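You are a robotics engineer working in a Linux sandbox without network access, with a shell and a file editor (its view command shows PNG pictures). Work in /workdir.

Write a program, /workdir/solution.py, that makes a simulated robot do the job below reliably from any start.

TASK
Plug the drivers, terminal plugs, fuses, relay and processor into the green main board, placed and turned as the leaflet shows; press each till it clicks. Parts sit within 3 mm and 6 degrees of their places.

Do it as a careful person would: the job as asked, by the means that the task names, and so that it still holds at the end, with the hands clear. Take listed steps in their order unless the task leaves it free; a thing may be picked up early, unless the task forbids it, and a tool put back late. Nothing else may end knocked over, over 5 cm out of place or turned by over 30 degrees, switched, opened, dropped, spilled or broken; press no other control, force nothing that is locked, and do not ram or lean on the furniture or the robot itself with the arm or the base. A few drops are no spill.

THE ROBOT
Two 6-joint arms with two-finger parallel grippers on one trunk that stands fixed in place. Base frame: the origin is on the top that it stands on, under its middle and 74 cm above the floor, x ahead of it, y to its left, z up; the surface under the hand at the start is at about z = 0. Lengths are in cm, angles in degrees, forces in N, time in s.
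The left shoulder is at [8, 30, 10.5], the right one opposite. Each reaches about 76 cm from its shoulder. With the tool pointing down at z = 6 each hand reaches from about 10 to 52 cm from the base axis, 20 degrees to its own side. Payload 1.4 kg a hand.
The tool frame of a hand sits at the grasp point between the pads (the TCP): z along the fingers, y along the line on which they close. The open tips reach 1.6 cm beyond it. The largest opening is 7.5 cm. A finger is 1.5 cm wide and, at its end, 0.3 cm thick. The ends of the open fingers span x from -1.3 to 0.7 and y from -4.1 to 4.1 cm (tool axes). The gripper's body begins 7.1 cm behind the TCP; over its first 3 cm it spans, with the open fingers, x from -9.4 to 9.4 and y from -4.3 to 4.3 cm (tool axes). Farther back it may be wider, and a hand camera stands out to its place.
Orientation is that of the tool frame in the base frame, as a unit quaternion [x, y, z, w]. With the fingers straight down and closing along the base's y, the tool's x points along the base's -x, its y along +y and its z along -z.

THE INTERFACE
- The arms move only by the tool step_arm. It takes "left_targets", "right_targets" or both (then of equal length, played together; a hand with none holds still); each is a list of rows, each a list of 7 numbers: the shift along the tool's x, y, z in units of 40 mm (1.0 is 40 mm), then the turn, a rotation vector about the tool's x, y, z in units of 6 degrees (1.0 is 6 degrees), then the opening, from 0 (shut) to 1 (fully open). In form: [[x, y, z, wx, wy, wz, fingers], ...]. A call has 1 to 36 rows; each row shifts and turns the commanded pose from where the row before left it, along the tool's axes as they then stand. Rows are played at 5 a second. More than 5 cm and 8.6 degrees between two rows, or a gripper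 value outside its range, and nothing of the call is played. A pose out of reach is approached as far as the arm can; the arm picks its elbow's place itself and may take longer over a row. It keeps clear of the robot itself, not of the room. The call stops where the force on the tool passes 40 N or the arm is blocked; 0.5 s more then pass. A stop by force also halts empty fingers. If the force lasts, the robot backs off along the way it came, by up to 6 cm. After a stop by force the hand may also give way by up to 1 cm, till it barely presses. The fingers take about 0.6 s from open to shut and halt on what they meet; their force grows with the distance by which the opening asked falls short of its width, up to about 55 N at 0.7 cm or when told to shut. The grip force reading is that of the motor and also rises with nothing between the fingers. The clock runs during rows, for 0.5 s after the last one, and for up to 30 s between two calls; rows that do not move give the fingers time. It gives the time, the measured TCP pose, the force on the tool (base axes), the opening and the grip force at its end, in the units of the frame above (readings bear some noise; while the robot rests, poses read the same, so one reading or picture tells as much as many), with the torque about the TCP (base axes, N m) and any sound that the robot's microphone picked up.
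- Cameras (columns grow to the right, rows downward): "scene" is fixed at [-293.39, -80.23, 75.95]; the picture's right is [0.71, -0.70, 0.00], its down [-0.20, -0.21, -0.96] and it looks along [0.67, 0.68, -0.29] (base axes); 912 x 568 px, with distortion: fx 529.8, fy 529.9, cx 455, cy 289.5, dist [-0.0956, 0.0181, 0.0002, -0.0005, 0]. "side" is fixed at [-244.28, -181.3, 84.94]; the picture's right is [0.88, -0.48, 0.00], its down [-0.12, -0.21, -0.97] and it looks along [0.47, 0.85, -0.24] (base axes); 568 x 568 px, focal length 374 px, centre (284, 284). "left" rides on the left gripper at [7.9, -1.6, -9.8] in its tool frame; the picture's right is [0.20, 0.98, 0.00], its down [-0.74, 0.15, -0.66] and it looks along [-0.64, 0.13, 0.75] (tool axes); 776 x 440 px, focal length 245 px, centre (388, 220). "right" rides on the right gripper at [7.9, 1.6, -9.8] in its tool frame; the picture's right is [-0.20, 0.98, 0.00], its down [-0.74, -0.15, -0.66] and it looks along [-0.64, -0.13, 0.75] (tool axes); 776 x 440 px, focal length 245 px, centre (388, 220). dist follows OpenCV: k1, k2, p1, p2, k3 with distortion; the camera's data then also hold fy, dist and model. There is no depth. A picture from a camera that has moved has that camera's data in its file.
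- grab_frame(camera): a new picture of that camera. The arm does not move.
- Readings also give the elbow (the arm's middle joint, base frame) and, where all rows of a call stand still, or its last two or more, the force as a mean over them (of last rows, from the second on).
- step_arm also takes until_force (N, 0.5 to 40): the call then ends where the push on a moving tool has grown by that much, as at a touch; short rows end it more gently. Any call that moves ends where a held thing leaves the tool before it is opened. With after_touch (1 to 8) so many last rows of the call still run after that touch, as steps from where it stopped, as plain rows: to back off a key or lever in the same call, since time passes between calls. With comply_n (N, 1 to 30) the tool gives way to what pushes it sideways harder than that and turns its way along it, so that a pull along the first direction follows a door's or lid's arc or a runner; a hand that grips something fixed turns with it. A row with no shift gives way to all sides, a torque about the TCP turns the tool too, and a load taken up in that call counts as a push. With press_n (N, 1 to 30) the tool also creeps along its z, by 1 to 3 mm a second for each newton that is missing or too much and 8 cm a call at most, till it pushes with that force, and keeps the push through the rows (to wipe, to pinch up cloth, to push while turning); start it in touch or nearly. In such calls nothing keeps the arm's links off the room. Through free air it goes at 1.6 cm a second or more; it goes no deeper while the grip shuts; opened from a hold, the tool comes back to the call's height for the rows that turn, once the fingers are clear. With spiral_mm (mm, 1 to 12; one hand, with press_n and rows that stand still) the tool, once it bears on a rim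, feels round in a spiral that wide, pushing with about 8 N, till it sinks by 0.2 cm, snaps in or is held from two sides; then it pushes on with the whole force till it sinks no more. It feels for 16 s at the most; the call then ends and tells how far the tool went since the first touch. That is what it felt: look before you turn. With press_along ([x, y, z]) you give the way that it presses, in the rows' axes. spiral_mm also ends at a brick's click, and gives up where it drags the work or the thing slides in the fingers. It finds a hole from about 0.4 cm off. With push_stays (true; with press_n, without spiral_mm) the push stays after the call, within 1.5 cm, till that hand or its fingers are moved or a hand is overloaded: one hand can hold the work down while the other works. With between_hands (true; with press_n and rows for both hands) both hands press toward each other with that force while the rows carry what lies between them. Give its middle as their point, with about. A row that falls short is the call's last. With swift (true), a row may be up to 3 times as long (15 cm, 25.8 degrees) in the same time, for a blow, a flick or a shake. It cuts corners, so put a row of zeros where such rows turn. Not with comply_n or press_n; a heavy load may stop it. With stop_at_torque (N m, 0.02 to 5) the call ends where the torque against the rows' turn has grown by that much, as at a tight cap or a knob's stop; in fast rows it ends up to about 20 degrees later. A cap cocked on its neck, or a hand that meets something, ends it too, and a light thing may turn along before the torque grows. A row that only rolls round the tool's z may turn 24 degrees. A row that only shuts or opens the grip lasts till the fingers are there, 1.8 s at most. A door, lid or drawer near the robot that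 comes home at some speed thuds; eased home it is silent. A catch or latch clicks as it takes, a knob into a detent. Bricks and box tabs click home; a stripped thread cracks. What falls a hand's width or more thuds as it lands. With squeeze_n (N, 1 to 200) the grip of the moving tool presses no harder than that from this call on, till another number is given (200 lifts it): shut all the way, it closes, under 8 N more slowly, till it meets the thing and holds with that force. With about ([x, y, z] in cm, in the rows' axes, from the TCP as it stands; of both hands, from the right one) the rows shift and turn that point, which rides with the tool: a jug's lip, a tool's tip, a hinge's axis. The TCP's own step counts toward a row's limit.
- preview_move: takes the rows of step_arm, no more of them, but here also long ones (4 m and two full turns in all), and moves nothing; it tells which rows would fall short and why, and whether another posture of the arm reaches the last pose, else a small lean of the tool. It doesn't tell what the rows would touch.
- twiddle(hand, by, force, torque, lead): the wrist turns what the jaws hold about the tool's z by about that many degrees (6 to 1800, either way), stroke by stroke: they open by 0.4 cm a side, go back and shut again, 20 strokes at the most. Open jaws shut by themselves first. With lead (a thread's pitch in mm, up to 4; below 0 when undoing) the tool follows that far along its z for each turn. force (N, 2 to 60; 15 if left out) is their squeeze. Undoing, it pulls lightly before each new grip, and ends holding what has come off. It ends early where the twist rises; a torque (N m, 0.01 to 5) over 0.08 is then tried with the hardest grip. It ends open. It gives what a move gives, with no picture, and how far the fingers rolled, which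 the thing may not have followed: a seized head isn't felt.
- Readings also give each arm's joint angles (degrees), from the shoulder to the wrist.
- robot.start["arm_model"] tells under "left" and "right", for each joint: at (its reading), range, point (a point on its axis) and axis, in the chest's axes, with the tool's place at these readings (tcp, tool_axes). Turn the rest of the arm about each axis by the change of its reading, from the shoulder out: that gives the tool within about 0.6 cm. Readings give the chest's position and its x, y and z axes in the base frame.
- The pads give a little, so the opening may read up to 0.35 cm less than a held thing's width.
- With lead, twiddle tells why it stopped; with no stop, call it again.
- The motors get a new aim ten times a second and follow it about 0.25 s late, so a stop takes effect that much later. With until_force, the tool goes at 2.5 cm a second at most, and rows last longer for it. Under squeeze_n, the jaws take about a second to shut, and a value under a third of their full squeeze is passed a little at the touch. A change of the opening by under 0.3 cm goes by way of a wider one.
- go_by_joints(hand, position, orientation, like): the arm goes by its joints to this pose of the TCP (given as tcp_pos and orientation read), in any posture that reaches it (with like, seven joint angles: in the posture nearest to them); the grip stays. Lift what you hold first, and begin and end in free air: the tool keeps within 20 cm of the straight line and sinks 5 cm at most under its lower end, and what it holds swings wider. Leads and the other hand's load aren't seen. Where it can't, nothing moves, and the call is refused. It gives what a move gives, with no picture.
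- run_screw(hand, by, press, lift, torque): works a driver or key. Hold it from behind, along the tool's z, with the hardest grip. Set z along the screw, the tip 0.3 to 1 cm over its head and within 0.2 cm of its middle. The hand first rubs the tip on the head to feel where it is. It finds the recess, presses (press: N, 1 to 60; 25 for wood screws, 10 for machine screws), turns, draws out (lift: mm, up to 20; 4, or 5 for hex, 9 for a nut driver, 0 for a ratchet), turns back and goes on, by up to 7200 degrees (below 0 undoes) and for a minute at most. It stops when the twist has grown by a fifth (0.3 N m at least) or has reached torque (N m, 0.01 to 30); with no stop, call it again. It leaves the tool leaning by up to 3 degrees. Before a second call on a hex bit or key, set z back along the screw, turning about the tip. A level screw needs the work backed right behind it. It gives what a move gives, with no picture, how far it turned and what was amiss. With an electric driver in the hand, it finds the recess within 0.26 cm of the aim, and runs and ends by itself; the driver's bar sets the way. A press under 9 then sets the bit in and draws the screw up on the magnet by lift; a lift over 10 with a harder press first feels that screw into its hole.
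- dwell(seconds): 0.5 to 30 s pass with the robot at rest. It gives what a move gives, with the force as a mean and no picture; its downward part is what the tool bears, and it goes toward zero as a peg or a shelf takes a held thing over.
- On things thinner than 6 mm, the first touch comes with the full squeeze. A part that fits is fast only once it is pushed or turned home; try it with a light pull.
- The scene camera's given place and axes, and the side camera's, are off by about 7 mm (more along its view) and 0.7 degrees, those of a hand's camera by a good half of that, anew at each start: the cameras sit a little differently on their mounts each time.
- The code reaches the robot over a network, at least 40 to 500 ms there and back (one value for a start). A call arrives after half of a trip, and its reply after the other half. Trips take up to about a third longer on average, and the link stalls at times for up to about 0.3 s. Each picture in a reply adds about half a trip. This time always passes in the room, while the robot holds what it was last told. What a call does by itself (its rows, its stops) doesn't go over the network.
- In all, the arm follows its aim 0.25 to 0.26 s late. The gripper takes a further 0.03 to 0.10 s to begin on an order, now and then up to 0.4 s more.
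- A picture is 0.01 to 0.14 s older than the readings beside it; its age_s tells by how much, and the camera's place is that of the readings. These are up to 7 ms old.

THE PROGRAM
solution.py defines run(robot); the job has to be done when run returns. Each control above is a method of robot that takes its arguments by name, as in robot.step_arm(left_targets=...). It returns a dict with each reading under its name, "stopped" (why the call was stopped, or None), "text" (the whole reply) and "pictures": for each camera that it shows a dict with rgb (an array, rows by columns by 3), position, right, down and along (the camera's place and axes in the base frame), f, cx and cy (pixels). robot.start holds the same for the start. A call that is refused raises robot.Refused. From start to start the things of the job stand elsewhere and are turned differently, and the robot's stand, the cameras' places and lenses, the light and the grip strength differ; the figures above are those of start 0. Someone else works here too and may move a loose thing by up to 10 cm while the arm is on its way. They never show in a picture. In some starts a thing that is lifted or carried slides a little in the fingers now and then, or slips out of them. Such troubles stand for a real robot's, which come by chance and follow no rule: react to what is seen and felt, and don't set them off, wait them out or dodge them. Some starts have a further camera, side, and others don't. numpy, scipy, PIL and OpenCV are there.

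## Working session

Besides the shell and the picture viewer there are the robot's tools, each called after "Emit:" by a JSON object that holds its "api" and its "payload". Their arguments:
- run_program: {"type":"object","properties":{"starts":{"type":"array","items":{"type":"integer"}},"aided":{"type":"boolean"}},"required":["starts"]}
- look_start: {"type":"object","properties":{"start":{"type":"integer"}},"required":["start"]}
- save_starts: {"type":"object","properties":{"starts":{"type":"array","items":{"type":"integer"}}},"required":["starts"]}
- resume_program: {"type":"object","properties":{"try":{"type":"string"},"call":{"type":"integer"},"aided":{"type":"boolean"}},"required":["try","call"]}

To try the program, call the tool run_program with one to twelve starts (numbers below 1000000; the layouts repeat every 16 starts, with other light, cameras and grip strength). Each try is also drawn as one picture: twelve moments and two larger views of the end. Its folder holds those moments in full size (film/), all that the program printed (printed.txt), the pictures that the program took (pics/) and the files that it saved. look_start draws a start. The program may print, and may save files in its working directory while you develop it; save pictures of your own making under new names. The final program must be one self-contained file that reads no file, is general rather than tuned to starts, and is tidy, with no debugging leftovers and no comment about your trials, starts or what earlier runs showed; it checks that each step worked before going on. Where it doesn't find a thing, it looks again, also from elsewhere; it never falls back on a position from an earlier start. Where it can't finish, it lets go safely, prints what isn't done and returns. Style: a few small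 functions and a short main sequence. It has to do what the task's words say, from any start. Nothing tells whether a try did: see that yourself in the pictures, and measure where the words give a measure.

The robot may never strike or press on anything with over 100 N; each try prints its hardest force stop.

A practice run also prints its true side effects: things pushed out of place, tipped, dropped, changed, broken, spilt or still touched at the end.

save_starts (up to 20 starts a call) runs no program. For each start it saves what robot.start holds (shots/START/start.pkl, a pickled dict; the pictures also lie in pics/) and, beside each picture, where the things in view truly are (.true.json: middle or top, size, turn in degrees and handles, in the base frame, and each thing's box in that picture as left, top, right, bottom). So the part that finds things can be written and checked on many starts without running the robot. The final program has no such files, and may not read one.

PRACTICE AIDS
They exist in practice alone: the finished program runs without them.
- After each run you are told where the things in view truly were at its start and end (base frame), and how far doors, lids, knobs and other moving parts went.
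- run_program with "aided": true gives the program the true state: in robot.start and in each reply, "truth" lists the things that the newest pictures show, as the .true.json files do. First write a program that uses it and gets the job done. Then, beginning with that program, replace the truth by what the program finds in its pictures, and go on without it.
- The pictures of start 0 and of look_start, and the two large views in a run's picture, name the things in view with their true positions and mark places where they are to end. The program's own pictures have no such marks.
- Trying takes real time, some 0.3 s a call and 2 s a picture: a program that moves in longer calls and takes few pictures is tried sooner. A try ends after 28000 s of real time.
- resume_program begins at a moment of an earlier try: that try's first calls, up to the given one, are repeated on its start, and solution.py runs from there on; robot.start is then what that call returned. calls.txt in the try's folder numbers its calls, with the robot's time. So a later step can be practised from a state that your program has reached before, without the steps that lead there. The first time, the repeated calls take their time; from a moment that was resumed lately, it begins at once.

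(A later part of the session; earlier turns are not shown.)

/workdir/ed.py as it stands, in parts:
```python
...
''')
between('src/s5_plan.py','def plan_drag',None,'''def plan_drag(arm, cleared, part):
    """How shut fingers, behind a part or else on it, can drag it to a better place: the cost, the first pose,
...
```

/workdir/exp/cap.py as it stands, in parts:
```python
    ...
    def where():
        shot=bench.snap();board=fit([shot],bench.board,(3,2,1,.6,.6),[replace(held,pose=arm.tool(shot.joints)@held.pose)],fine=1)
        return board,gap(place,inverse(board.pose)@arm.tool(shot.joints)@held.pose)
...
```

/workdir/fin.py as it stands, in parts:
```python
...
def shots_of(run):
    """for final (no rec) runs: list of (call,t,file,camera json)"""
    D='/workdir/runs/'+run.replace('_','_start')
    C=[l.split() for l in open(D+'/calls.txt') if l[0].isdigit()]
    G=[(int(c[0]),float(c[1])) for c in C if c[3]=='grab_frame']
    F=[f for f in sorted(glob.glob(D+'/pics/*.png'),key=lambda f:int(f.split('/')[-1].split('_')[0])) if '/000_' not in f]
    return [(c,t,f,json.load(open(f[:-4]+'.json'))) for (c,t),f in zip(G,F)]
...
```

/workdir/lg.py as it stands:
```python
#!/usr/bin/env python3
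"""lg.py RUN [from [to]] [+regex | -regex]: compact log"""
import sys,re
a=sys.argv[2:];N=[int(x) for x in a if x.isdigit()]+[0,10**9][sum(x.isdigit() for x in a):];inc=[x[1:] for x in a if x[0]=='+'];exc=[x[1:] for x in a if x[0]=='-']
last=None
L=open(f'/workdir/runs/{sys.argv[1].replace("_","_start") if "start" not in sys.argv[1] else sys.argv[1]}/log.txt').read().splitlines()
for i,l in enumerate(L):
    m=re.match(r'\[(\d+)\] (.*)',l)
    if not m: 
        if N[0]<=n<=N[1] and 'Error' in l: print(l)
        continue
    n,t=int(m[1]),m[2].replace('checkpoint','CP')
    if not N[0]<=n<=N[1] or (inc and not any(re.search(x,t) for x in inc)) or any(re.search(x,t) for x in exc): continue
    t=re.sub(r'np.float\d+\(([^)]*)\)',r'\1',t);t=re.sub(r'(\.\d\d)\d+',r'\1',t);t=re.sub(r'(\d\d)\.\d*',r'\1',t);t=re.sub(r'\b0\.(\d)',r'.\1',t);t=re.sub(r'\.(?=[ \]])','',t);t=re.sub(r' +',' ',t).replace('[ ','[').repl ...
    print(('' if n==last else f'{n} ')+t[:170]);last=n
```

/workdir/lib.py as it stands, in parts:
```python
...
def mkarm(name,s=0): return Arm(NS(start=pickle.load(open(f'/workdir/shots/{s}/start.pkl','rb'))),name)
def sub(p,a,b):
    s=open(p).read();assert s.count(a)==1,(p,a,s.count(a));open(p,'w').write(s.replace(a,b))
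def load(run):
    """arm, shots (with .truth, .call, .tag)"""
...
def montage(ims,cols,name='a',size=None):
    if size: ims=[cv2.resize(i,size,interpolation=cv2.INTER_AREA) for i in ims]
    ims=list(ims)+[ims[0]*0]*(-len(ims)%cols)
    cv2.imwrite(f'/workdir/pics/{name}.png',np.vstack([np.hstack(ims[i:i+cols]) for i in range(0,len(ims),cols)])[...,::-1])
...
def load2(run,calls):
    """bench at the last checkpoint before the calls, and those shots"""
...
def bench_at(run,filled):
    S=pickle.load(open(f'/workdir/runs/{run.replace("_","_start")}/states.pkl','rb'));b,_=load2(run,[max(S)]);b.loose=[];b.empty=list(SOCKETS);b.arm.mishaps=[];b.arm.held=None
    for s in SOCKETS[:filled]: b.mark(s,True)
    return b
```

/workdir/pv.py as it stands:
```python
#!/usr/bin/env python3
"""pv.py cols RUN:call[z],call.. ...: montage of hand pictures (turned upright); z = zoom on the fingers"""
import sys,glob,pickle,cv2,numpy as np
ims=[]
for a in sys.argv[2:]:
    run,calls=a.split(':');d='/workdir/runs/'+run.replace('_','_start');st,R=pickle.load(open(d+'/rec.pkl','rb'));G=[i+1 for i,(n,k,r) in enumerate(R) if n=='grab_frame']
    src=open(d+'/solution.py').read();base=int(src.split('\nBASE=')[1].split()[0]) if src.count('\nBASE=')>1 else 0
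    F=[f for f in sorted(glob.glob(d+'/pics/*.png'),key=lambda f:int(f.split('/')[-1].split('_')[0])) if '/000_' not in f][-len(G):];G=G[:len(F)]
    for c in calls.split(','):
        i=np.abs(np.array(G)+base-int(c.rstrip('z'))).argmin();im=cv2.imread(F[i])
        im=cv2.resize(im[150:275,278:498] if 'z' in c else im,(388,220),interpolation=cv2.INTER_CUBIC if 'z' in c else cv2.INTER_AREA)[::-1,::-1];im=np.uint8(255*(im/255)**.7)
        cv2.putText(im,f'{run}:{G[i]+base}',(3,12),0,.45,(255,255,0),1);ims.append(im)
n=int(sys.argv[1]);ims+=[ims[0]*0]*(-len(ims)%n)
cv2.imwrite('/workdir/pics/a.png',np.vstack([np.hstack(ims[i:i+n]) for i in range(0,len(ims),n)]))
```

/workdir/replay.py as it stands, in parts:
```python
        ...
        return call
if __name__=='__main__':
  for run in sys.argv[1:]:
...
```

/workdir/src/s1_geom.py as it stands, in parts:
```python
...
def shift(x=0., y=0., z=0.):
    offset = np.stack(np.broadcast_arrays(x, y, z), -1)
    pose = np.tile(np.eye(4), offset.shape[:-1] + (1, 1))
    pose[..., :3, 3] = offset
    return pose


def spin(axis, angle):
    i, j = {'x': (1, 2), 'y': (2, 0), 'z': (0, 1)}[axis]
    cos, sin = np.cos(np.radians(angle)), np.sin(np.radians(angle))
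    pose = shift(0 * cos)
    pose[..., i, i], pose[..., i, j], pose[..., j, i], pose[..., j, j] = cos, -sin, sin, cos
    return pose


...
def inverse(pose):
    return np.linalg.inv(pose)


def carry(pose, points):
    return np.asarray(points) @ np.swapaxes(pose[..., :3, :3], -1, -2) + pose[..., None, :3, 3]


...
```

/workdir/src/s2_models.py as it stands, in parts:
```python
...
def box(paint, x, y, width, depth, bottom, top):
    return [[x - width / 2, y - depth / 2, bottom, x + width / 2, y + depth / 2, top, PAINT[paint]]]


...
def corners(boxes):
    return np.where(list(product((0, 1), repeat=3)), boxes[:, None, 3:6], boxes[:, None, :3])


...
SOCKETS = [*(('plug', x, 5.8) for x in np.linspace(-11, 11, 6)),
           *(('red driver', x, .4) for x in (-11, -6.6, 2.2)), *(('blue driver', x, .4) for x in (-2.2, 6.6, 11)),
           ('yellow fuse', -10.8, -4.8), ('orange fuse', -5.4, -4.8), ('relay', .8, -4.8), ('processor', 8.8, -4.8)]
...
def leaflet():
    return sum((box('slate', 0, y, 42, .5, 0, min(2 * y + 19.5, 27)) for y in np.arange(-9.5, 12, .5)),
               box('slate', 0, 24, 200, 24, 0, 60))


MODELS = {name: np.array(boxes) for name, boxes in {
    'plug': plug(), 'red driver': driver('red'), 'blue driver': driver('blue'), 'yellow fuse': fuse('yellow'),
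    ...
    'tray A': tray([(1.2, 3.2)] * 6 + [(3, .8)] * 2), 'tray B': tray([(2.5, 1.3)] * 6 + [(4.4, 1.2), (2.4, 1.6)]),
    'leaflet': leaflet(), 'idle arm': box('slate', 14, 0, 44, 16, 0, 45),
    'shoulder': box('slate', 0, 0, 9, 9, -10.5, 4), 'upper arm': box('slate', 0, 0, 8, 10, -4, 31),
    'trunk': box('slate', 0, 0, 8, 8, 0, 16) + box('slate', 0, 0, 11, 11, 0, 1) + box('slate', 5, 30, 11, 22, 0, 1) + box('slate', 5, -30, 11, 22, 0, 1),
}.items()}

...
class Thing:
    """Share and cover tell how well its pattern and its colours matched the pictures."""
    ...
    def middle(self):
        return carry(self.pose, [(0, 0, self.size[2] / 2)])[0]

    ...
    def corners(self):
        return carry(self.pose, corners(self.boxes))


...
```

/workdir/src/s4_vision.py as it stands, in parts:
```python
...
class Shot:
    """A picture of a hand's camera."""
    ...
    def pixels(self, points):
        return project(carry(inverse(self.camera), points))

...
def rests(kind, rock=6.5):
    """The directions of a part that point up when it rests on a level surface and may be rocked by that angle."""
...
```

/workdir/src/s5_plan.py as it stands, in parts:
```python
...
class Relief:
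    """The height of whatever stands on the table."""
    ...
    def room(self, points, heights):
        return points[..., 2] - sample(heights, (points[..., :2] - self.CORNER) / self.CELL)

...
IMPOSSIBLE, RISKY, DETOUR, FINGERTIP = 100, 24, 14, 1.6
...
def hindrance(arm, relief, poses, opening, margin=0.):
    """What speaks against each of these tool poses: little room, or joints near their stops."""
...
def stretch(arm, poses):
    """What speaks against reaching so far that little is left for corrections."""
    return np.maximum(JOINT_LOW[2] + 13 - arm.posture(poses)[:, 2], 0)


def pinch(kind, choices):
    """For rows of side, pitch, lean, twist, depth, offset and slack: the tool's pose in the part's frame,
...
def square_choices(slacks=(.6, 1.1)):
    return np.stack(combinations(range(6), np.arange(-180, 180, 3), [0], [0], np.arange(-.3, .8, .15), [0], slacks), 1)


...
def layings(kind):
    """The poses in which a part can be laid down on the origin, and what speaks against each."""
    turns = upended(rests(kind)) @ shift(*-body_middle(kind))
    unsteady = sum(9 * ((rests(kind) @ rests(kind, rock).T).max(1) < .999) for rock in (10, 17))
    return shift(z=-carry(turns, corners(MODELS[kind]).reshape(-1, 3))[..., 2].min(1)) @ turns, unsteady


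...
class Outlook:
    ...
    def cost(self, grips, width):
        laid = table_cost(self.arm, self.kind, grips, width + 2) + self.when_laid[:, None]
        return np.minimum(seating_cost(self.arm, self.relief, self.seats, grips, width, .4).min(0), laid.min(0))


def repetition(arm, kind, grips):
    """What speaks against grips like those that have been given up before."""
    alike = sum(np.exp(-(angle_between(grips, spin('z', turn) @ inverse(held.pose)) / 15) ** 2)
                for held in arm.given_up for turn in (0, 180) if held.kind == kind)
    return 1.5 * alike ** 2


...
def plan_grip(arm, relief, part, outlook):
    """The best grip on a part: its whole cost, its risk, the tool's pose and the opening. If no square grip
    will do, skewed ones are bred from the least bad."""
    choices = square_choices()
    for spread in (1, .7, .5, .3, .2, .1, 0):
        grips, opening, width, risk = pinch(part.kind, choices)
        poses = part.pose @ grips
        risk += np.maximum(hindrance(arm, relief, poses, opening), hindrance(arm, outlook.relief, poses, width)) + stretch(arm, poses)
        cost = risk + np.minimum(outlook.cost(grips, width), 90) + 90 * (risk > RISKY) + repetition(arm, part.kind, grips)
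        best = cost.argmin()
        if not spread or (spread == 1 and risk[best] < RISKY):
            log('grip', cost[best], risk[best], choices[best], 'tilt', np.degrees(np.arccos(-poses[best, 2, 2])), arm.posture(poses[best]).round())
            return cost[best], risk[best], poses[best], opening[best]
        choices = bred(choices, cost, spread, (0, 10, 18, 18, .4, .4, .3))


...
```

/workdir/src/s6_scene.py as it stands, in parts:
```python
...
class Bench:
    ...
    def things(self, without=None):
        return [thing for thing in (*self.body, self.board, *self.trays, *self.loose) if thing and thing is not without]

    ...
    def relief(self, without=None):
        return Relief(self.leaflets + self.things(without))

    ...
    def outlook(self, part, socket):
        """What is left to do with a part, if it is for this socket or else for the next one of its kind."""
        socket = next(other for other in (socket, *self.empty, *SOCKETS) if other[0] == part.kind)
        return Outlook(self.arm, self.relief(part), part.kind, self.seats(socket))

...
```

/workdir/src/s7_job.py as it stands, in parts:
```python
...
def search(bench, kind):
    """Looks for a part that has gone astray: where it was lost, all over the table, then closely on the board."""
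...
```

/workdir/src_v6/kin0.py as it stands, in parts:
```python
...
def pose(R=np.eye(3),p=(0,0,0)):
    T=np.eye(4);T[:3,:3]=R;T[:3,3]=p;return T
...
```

```bash
cd /workdir && export OMP_NUM_THREADS=1 && ./lg.py 042_54 106 150 | cut -c1-200 | head -30; ./pv.py 2 042_54:108,112,118,141
```

```text
106 upset 0
upset 0
stock orange fuse .21 [11 1.5 1.4] True orange fuse at [11 1.64 .66] r 32 up [.01 -1 -.01] yaw 93 sh .92 cv 1.28 | d [-.01 .02 .26] tilt 91/90 dyaw 0
grip 19 5.48 [4 6 0 0 .3 0 1.1] tilt 6.0 [82 29 92 61 90 -9]
108 last look [1.07 .52 .38 .02 .02 .63] orange fuse at [12 2.14 .76] r 33 up [0 -1 0] yaw 94 sh -1.09 cv -1.29 | d [1.06 .52 .36] tilt 90/90 dyaw 1
SETBACK the part is no longer where it was 
CP 108 t=305 ('orange fuse', -5.4, -4.8)
114 upset 0
upset 0
upset 0
stock blue driver .31 [19 -7.5 1.4] True blue driver at [18 -7.05 1.64] r 26 up [.38 -.14 .92] yaw 179 sh .57 cv .55 | d [.13 .33 -.46] tilt 24/37 dyaw 19
stock yellow fuse .21 [13 10 1.4] True yellow fuse at [13 11 .45] r 42 up [-.01 -1 -.05] yaw 179 sh .92 cv 1.17 | d [-.03 .14 .05] tilt 93/90 dyaw -1
stock orange fuse .17 [4.5 -4.5 1.4] True orange fuse at [4.69 -4.67 .32] r 25 up [-.01 -1 .06] yaw 92 sh .86 cv .61 | d [.07 .2 -.08] tilt 86/90 dyaw 0
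grip 371 300 [1 -14 4.18 -1.43 .67 .08 1.09] tilt 71 [130 50 108 76 142 -24]
118 upset 0
upset 0
stock orange fuse .13 [4 -5 1.4] True orange fuse at [4.69 -4.79 .45] r 25 up [.02 -1 -.02] yaw 92 sh .88 cv .74 | d [.07 .09 .05] tilt 91/90 dyaw -0
grip 371 300 [1 -23 .95 -.79 .58 .11 1.13] tilt 67 [129 47 107 75 139 -26]
rake 62 [148 .02 1.29 -28 6.29 -98] [63 -22 155 22 70 73] [-.01 .01 0]
122 raked [-.01 -.07 -.01 -.04 .28 .09]
123 CP 123 t=355 ('orange fuse', -5.4, -4.8)
grip 371 300 [1 -23 1.66 -.54 .64 .14 1.07] tilt 67 [129 47 108 75 139 -26]
127 upset 0
upset 0
stock orange fuse .19 [4 -5 1.4] True orange fuse at [4.7 -4.84 .76] r 25 up [.01 -1 .03] yaw 92 sh .85 cv 1.11 | d [.08 .04 .36] tilt 89/90 dyaw -0
grip 371 300 [1 -19 1.62 .05 .71 .13 1.07] tilt 69 [129 48 107 76 140 -24]
rake 58 [148 .06 1.28 -33 24 75] [70 -28 155 28 54 -96] [-.05 .03 0]
131 raked [-.09 -.42 -.3 -1.01 .23 .02]
132 grip 371 301 [1 -20 2.43 -1.72 .33 0 1.1] tilt 68 [130 47 108 76 139 -26]
136 upset 0
```

View /workdir/pics/a.png

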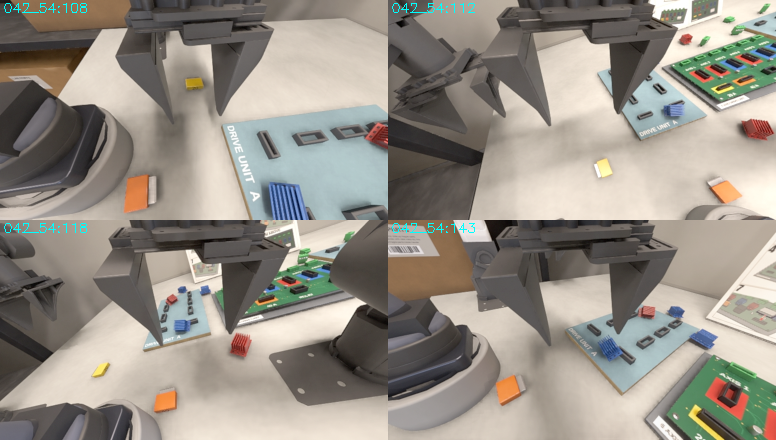

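```bash
cd /workdir && export OMP_NUM_THREADS=1 && cat > /tmp/t.py <<'E'
from lib import *
from fin import *
ims=[]
def draw(s,c):
    im=s.rgb.copy();a=np.radians(np.arange(0,360,4))
    for r,z,col in((5,0,(255,0,0)),(6,0,(255,255,0)),(5,2.5,(0,255,255))):
        P=np.c_[c[0]+r*np.cos(a),c[1]+r*np.sin(a),0*a+z];ok=carry(inverse(s.camera),P)[:,2]>1
        for p in s.pixels(P[ok]): cv2.circle(im,tuple(np.int32(p.round()).tolist()),1,col,-1)
    return im[::-1,::-1]
b,S=load2('042_54',[108,143])
ims=[draw(s,(0,0)) for s in S]
arm=mkarm('right',6);arm.errors=pickle.load(open('/tmp/b54.pkl','rb'))[0]
for c,t,f,j in shots_of('041_54'):
    if c in(466,508): ims.append(draw(Shot(arm,dict(j,rgb=cv2.imread(f)[...,::-1].copy())),(0,0)))
montage(ims,2)
E
python3 - < /tmp/t.py
```

```text
(no output)
```

View /workdir/pics/a.png

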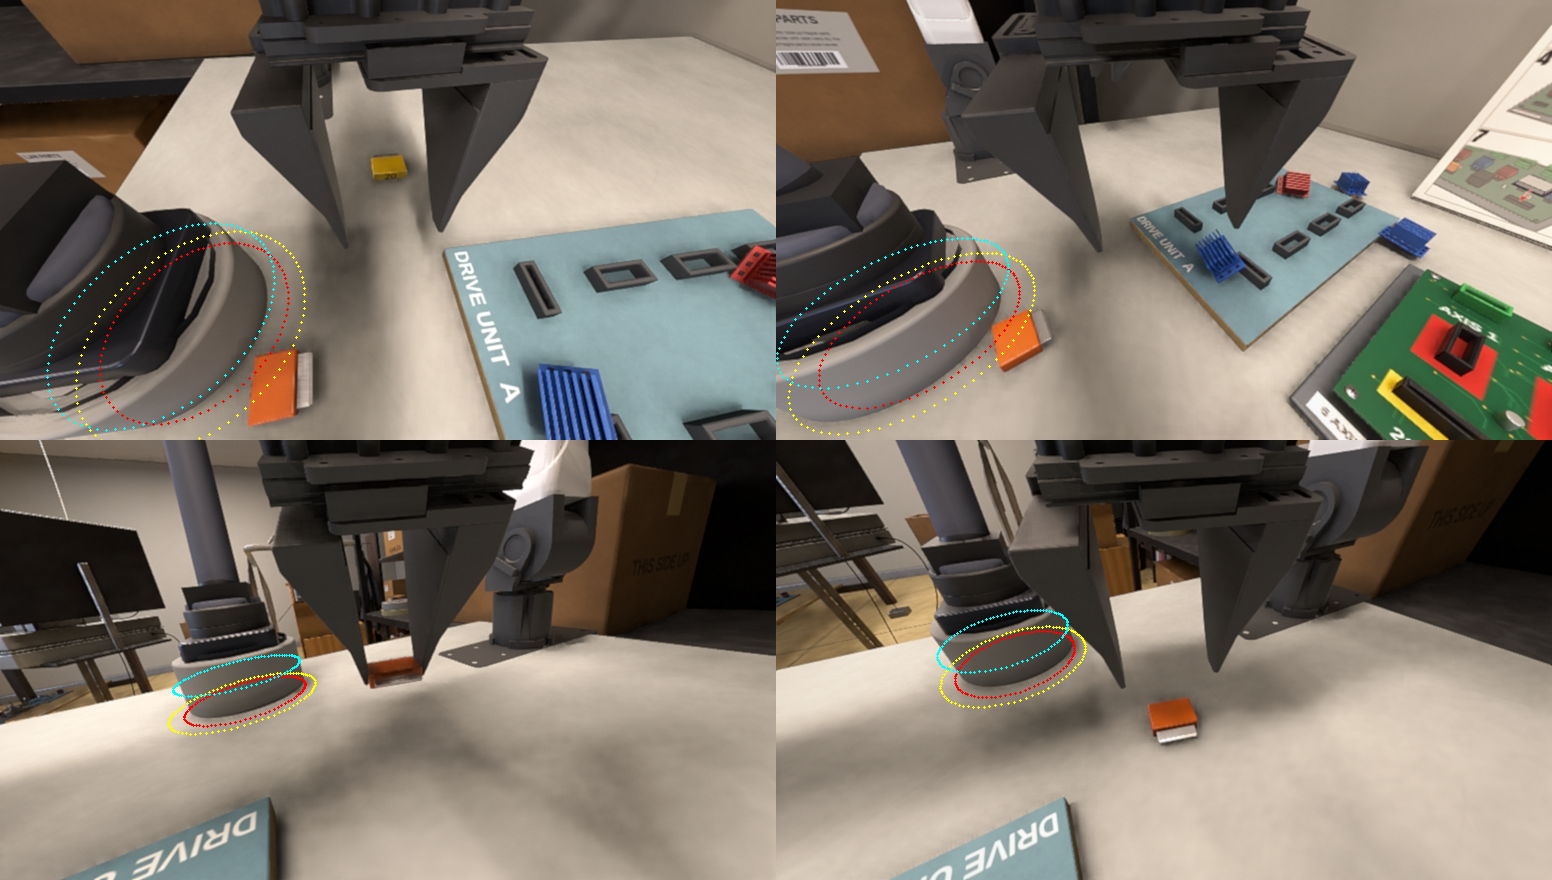

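```bash
cd /workdir && export OMP_NUM_THREADS=1 && cat > /tmp/e.py <<'E'
from lib import *
sub('src/s2_models.py',"""    'trunk': box('slate', 0, 0, 8, 8, 0, 16) + box('slate', 0, 0, 11, 11, 0, 1) + box('slate', 5, 30, 11, 22, 0, 1) + box('slate', 5, -30, 11, 22, 0, 1),
""","")
sub('src/s2_models.py',"""'leaflet': leaflet(), 'idle arm'""","""'leaflet': leaflet(), 'trunk': trunk(), 'idle arm'""")
sub('src/s2_models.py',"""MODELS = {name""","""def trunk():
    boxes = box('slate', 0, 0, 7, 7, 0, 16) + box('slate', 5, 30, 11, 22, 0, 1) + box('slate', 5, -30, 11, 22, 0, 1)
    for angle in np.radians(np.arange(10, 90, 10)):
        boxes += box('slate', 0, 0, 10.4 * np.cos(angle), 10.4 * np.sin(angle), 0, 5.5)
    return boxes


MODELS = {name""")
sub('src/s5_plan.py',"np.arange(-.3, .8, .15)","np.arange(-.75, .8, .15)")
sub('src/s5_plan.py',"""        cost = risk + np.minimum(outlook.cost(grips, width), 90) + 90 * (risk > RISKY) + repetition(arm, part.kind, grips)
""","""        cost = np.minimum(outlook.cost(grips, width), np.where(risk > RISKY, 90, 200))
        cost += risk + 200 * (risk > RISKY) + repetition(arm, part.kind, grips)
""")
E
python3 - < /tmp/e.py
cat > mc.py <<'E'
from lib import *
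log=lambda *a:0
half=int(os.environ.get('HALF',0));R=np.random.default_rng(half+int(os.environ.get('SEED',0)))
runs=['037_16','040_33','040_34','040_35','040_36','040_37','037_22','040_39','036_8','037_25','037_26','037_27','037_28','040_45','037_30','040_47']
def first_state(run):
    S=pickle.load(open(f'/workdir/runs/{run.replace("_","_start")}/states.pkl','rb'));return load2(run,[sorted(S)[1]])[0]
out=[];n=0
if __name__=='__main__':
 for run in runs[half::2]:
    b=first_state(run);arm=b.arm;order=[s[0] for s in SOCKETS];parts=list(b.loose)
    for part in parts:
        b.loose=[p for p in parts if p is not part and (order.index(p.kind)>order.index(part.kind) or (p.kind==part.kind and R.random()<.5))]
        rel0=b.relief();rel1=Relief(b.things()+[Thing('leaflet',l.pose,boxes=l.boxes[1:]) for l in b.leaflets])
        if part.corners[...,2].min()>.5 and R.random()<.5: continue
        ups=rests(part.kind)@part.pose[:3,:3].T;flat=layings(part.kind)[0][ups[:,2].argmax()]
        ch=square_choices([1.1]);ch=ch[::2];g,o,w,r=pinch(part.kind,ch);k=r<20;g,o,w,r=g[k],o[k],w[k],r[k]
        for i in range(5):
            for j in range(50):
                a=R.uniform(0,6.28);p=Thing(part.kind,shift(*(part.middle[:2]+R.uniform(6,10)*np.array([np.cos(a),np.sin(a)])))@spin('z',R.uniform(0,360))@flat)
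                if rel1.room(np.vstack([p.corners.reshape(-1,3),p.middle])*[1,1,0],rel1.fine).min()>-.1: break
            else: continue
            n+=1;b.loose.append(p);rel=b.relief();P=p.pose@g
            risk=(r+np.maximum(hindrance(arm,rel,P,o),hindrance(arm,rel0,P,w))+stretch(arm,P)).min()
            if risk>RISKY: out.append((run,[(t.kind,t.pose) for t in b.loose]))
            b.loose.pop()
 pickle.dump(out,open(f'/tmp/mc{half}.pkl','wb'));print(n,len(out))
E
(HALF=0 timeout 560 python3 - < mc.py &  HALF=1 timeout 560 python3 - < mc.py; wait)
```

```text
579 107
551 75
```

```bash
cd /workdir && export OMP_NUM_THREADS=1 && cat > /tmp/t.py <<'E'
from lib import *
for D in sorted(glob.glob('runs/03[67]_start*')+glob.glob('runs/04[02]_start*')+glob.glob('runs/027_start*')):
    try: S=pickle.load(open(D+'/states.pkl','rb'))
    except: continue
    prev=None;ev=[]
    for k in sorted(S):
        d=pickle.loads(S[k]);L=[Thing(t[0],t[1]) for t in d['lists']['loose']];foot=d['arm']['foot']
        if prev is not None and prev[0]:
            gone=[p for p in prev[0] if not any(q.kind==p.kind and np.linalg.norm(q.middle-p.middle)<2.5 for q in L)]
        prev=(L,d)
    txt=open(D+'/log.txt').read().splitlines();last=None;miss=None
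    for l in txt:
        m=re.search(r'(plug|\w+ driver|\w+ fuse|relay|processor) at \[([^]]*)\] r (\d+)',l)
        if 'last look' in l and m:
            cur=(m[1],np.array(m[2].split(),float),int(m[3]))
            if miss and miss[0]==cur[0]:
                dd=np.linalg.norm((cur[1]-miss[1])[:2])
                if 2<dd<13: ev.append(f'{cur[0]} {miss[1].round()}r{miss[2]}->{cur[1].round()}r{cur[2]} {dd:.0f}');miss=None
            last=cur
        if 'no longer where' in l and 'last look' in prevl: miss=last
        prevl=l
    if ev: print(D[5:],*ev,sep=' | ')
    else: print(D[5:],end='; ')
E
python3 - < /tmp/t.py | cut -c1-330
```

```text
027_start0 | plug [12.  1.  1.]r29->[ 8. -6.  1.]r37 9
027_start1; 027_start10 | red driver [75. 28.  1.]r69->[76. 33.  1.]r70 5 | red driver [76. 33.  1.]r70->[75. 31.  1.]r69 2
027_start11; 027_start12; 027_start14; 027_start6; 027_start7 | yellow fuse [65. 26.  1.]r59->[60. 21.  0.]r55 7
036_start13; 036_start15; 036_start2; 036_start3; 036_start4 | yellow fuse [ 36. -13.   0.]r34->[ 45. -21.   1.]r40 13 | orange fuse [ 15. -12.   1.]r20->[21. -8.  2.]r27 7 | yellow fuse [ 37. -14.   0.]r35->[ 46. -22.   0.]r41 13 | yellow fuse [ 36. -13.   0.]r35->[ 45. -22.   0.]r40 13
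036_start5 | red driver [61. 48.  2.]r58->[62. 54.  1.]r61 7
036_start8; 036_start9 | yellow fuse [ 40. -28.   0.]r34->[ 40. -34.   0.]r34 7 | orange fuse [ 40. -28.   0.]r34->[ 40. -37.   0.]r35 9
037_start16; 037_start20; 037_start22; 037_start25; 037_start26; 037_start27; 037_start28; 037_start30; 040_start33; 040_start34; 040_start35; 040_start36; 040_start37 | blue driver [22. 29.  1.]r16->[22. 36.  1.]r17 7
040_start39; 040_start45; 040_start47 | plug [29. -0.  2.]r38->[25.  2.  2.]r34 5
042_start1; 042_start10; 042_start36; 042_start4; 042_start54; 042_start9; 
```

```bash
cd /workdir && ls && wc -l src/*
```

```text
ba.py
bm.py
build.py
cal.py
calib.py
checks.pkl
crop.py
d4
d5
drift.py
ds
e.py
ed.py
exp
fake.py
fin.py
fz.py
fz2.py
k0.py
km.py
knocks.py
lay.py
lg.py
lib.py
mc.py
path.py
pics
pm.py
pv.py
r1.txt
r2.txt
replay.py
runs
sc.pkl
sc.py
sc2.npy
sc2.py
sc3.py
shots
show.py
slip.py
sm.py
solution.py
src
src_v1
src_v2
src_v3
src_v4
src_v5
src_v6
start0
t.py
t10.py
t2.py
t20.py
t21.py
t22.py
t23.py
t24.py
t25.py
t26.py
t3.py
t30.py
t31.py
t32.py
t4.py
t5.pkl
t5.py
t6.py
t7.py
t8.out
t8.py
t9.py
unused.py
    70 src/dev.py
    56 src/kin0.py
   105 src/s1_geom.py
   142 src/s2_models.py
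   223 src/s3_arm.py
   357 src/s4_vision.py
   303 src/s5_plan.py
   231 src/s6_scene.py
   405 src/s7_job.py
    95 src/vis0.py
  1987 total
```

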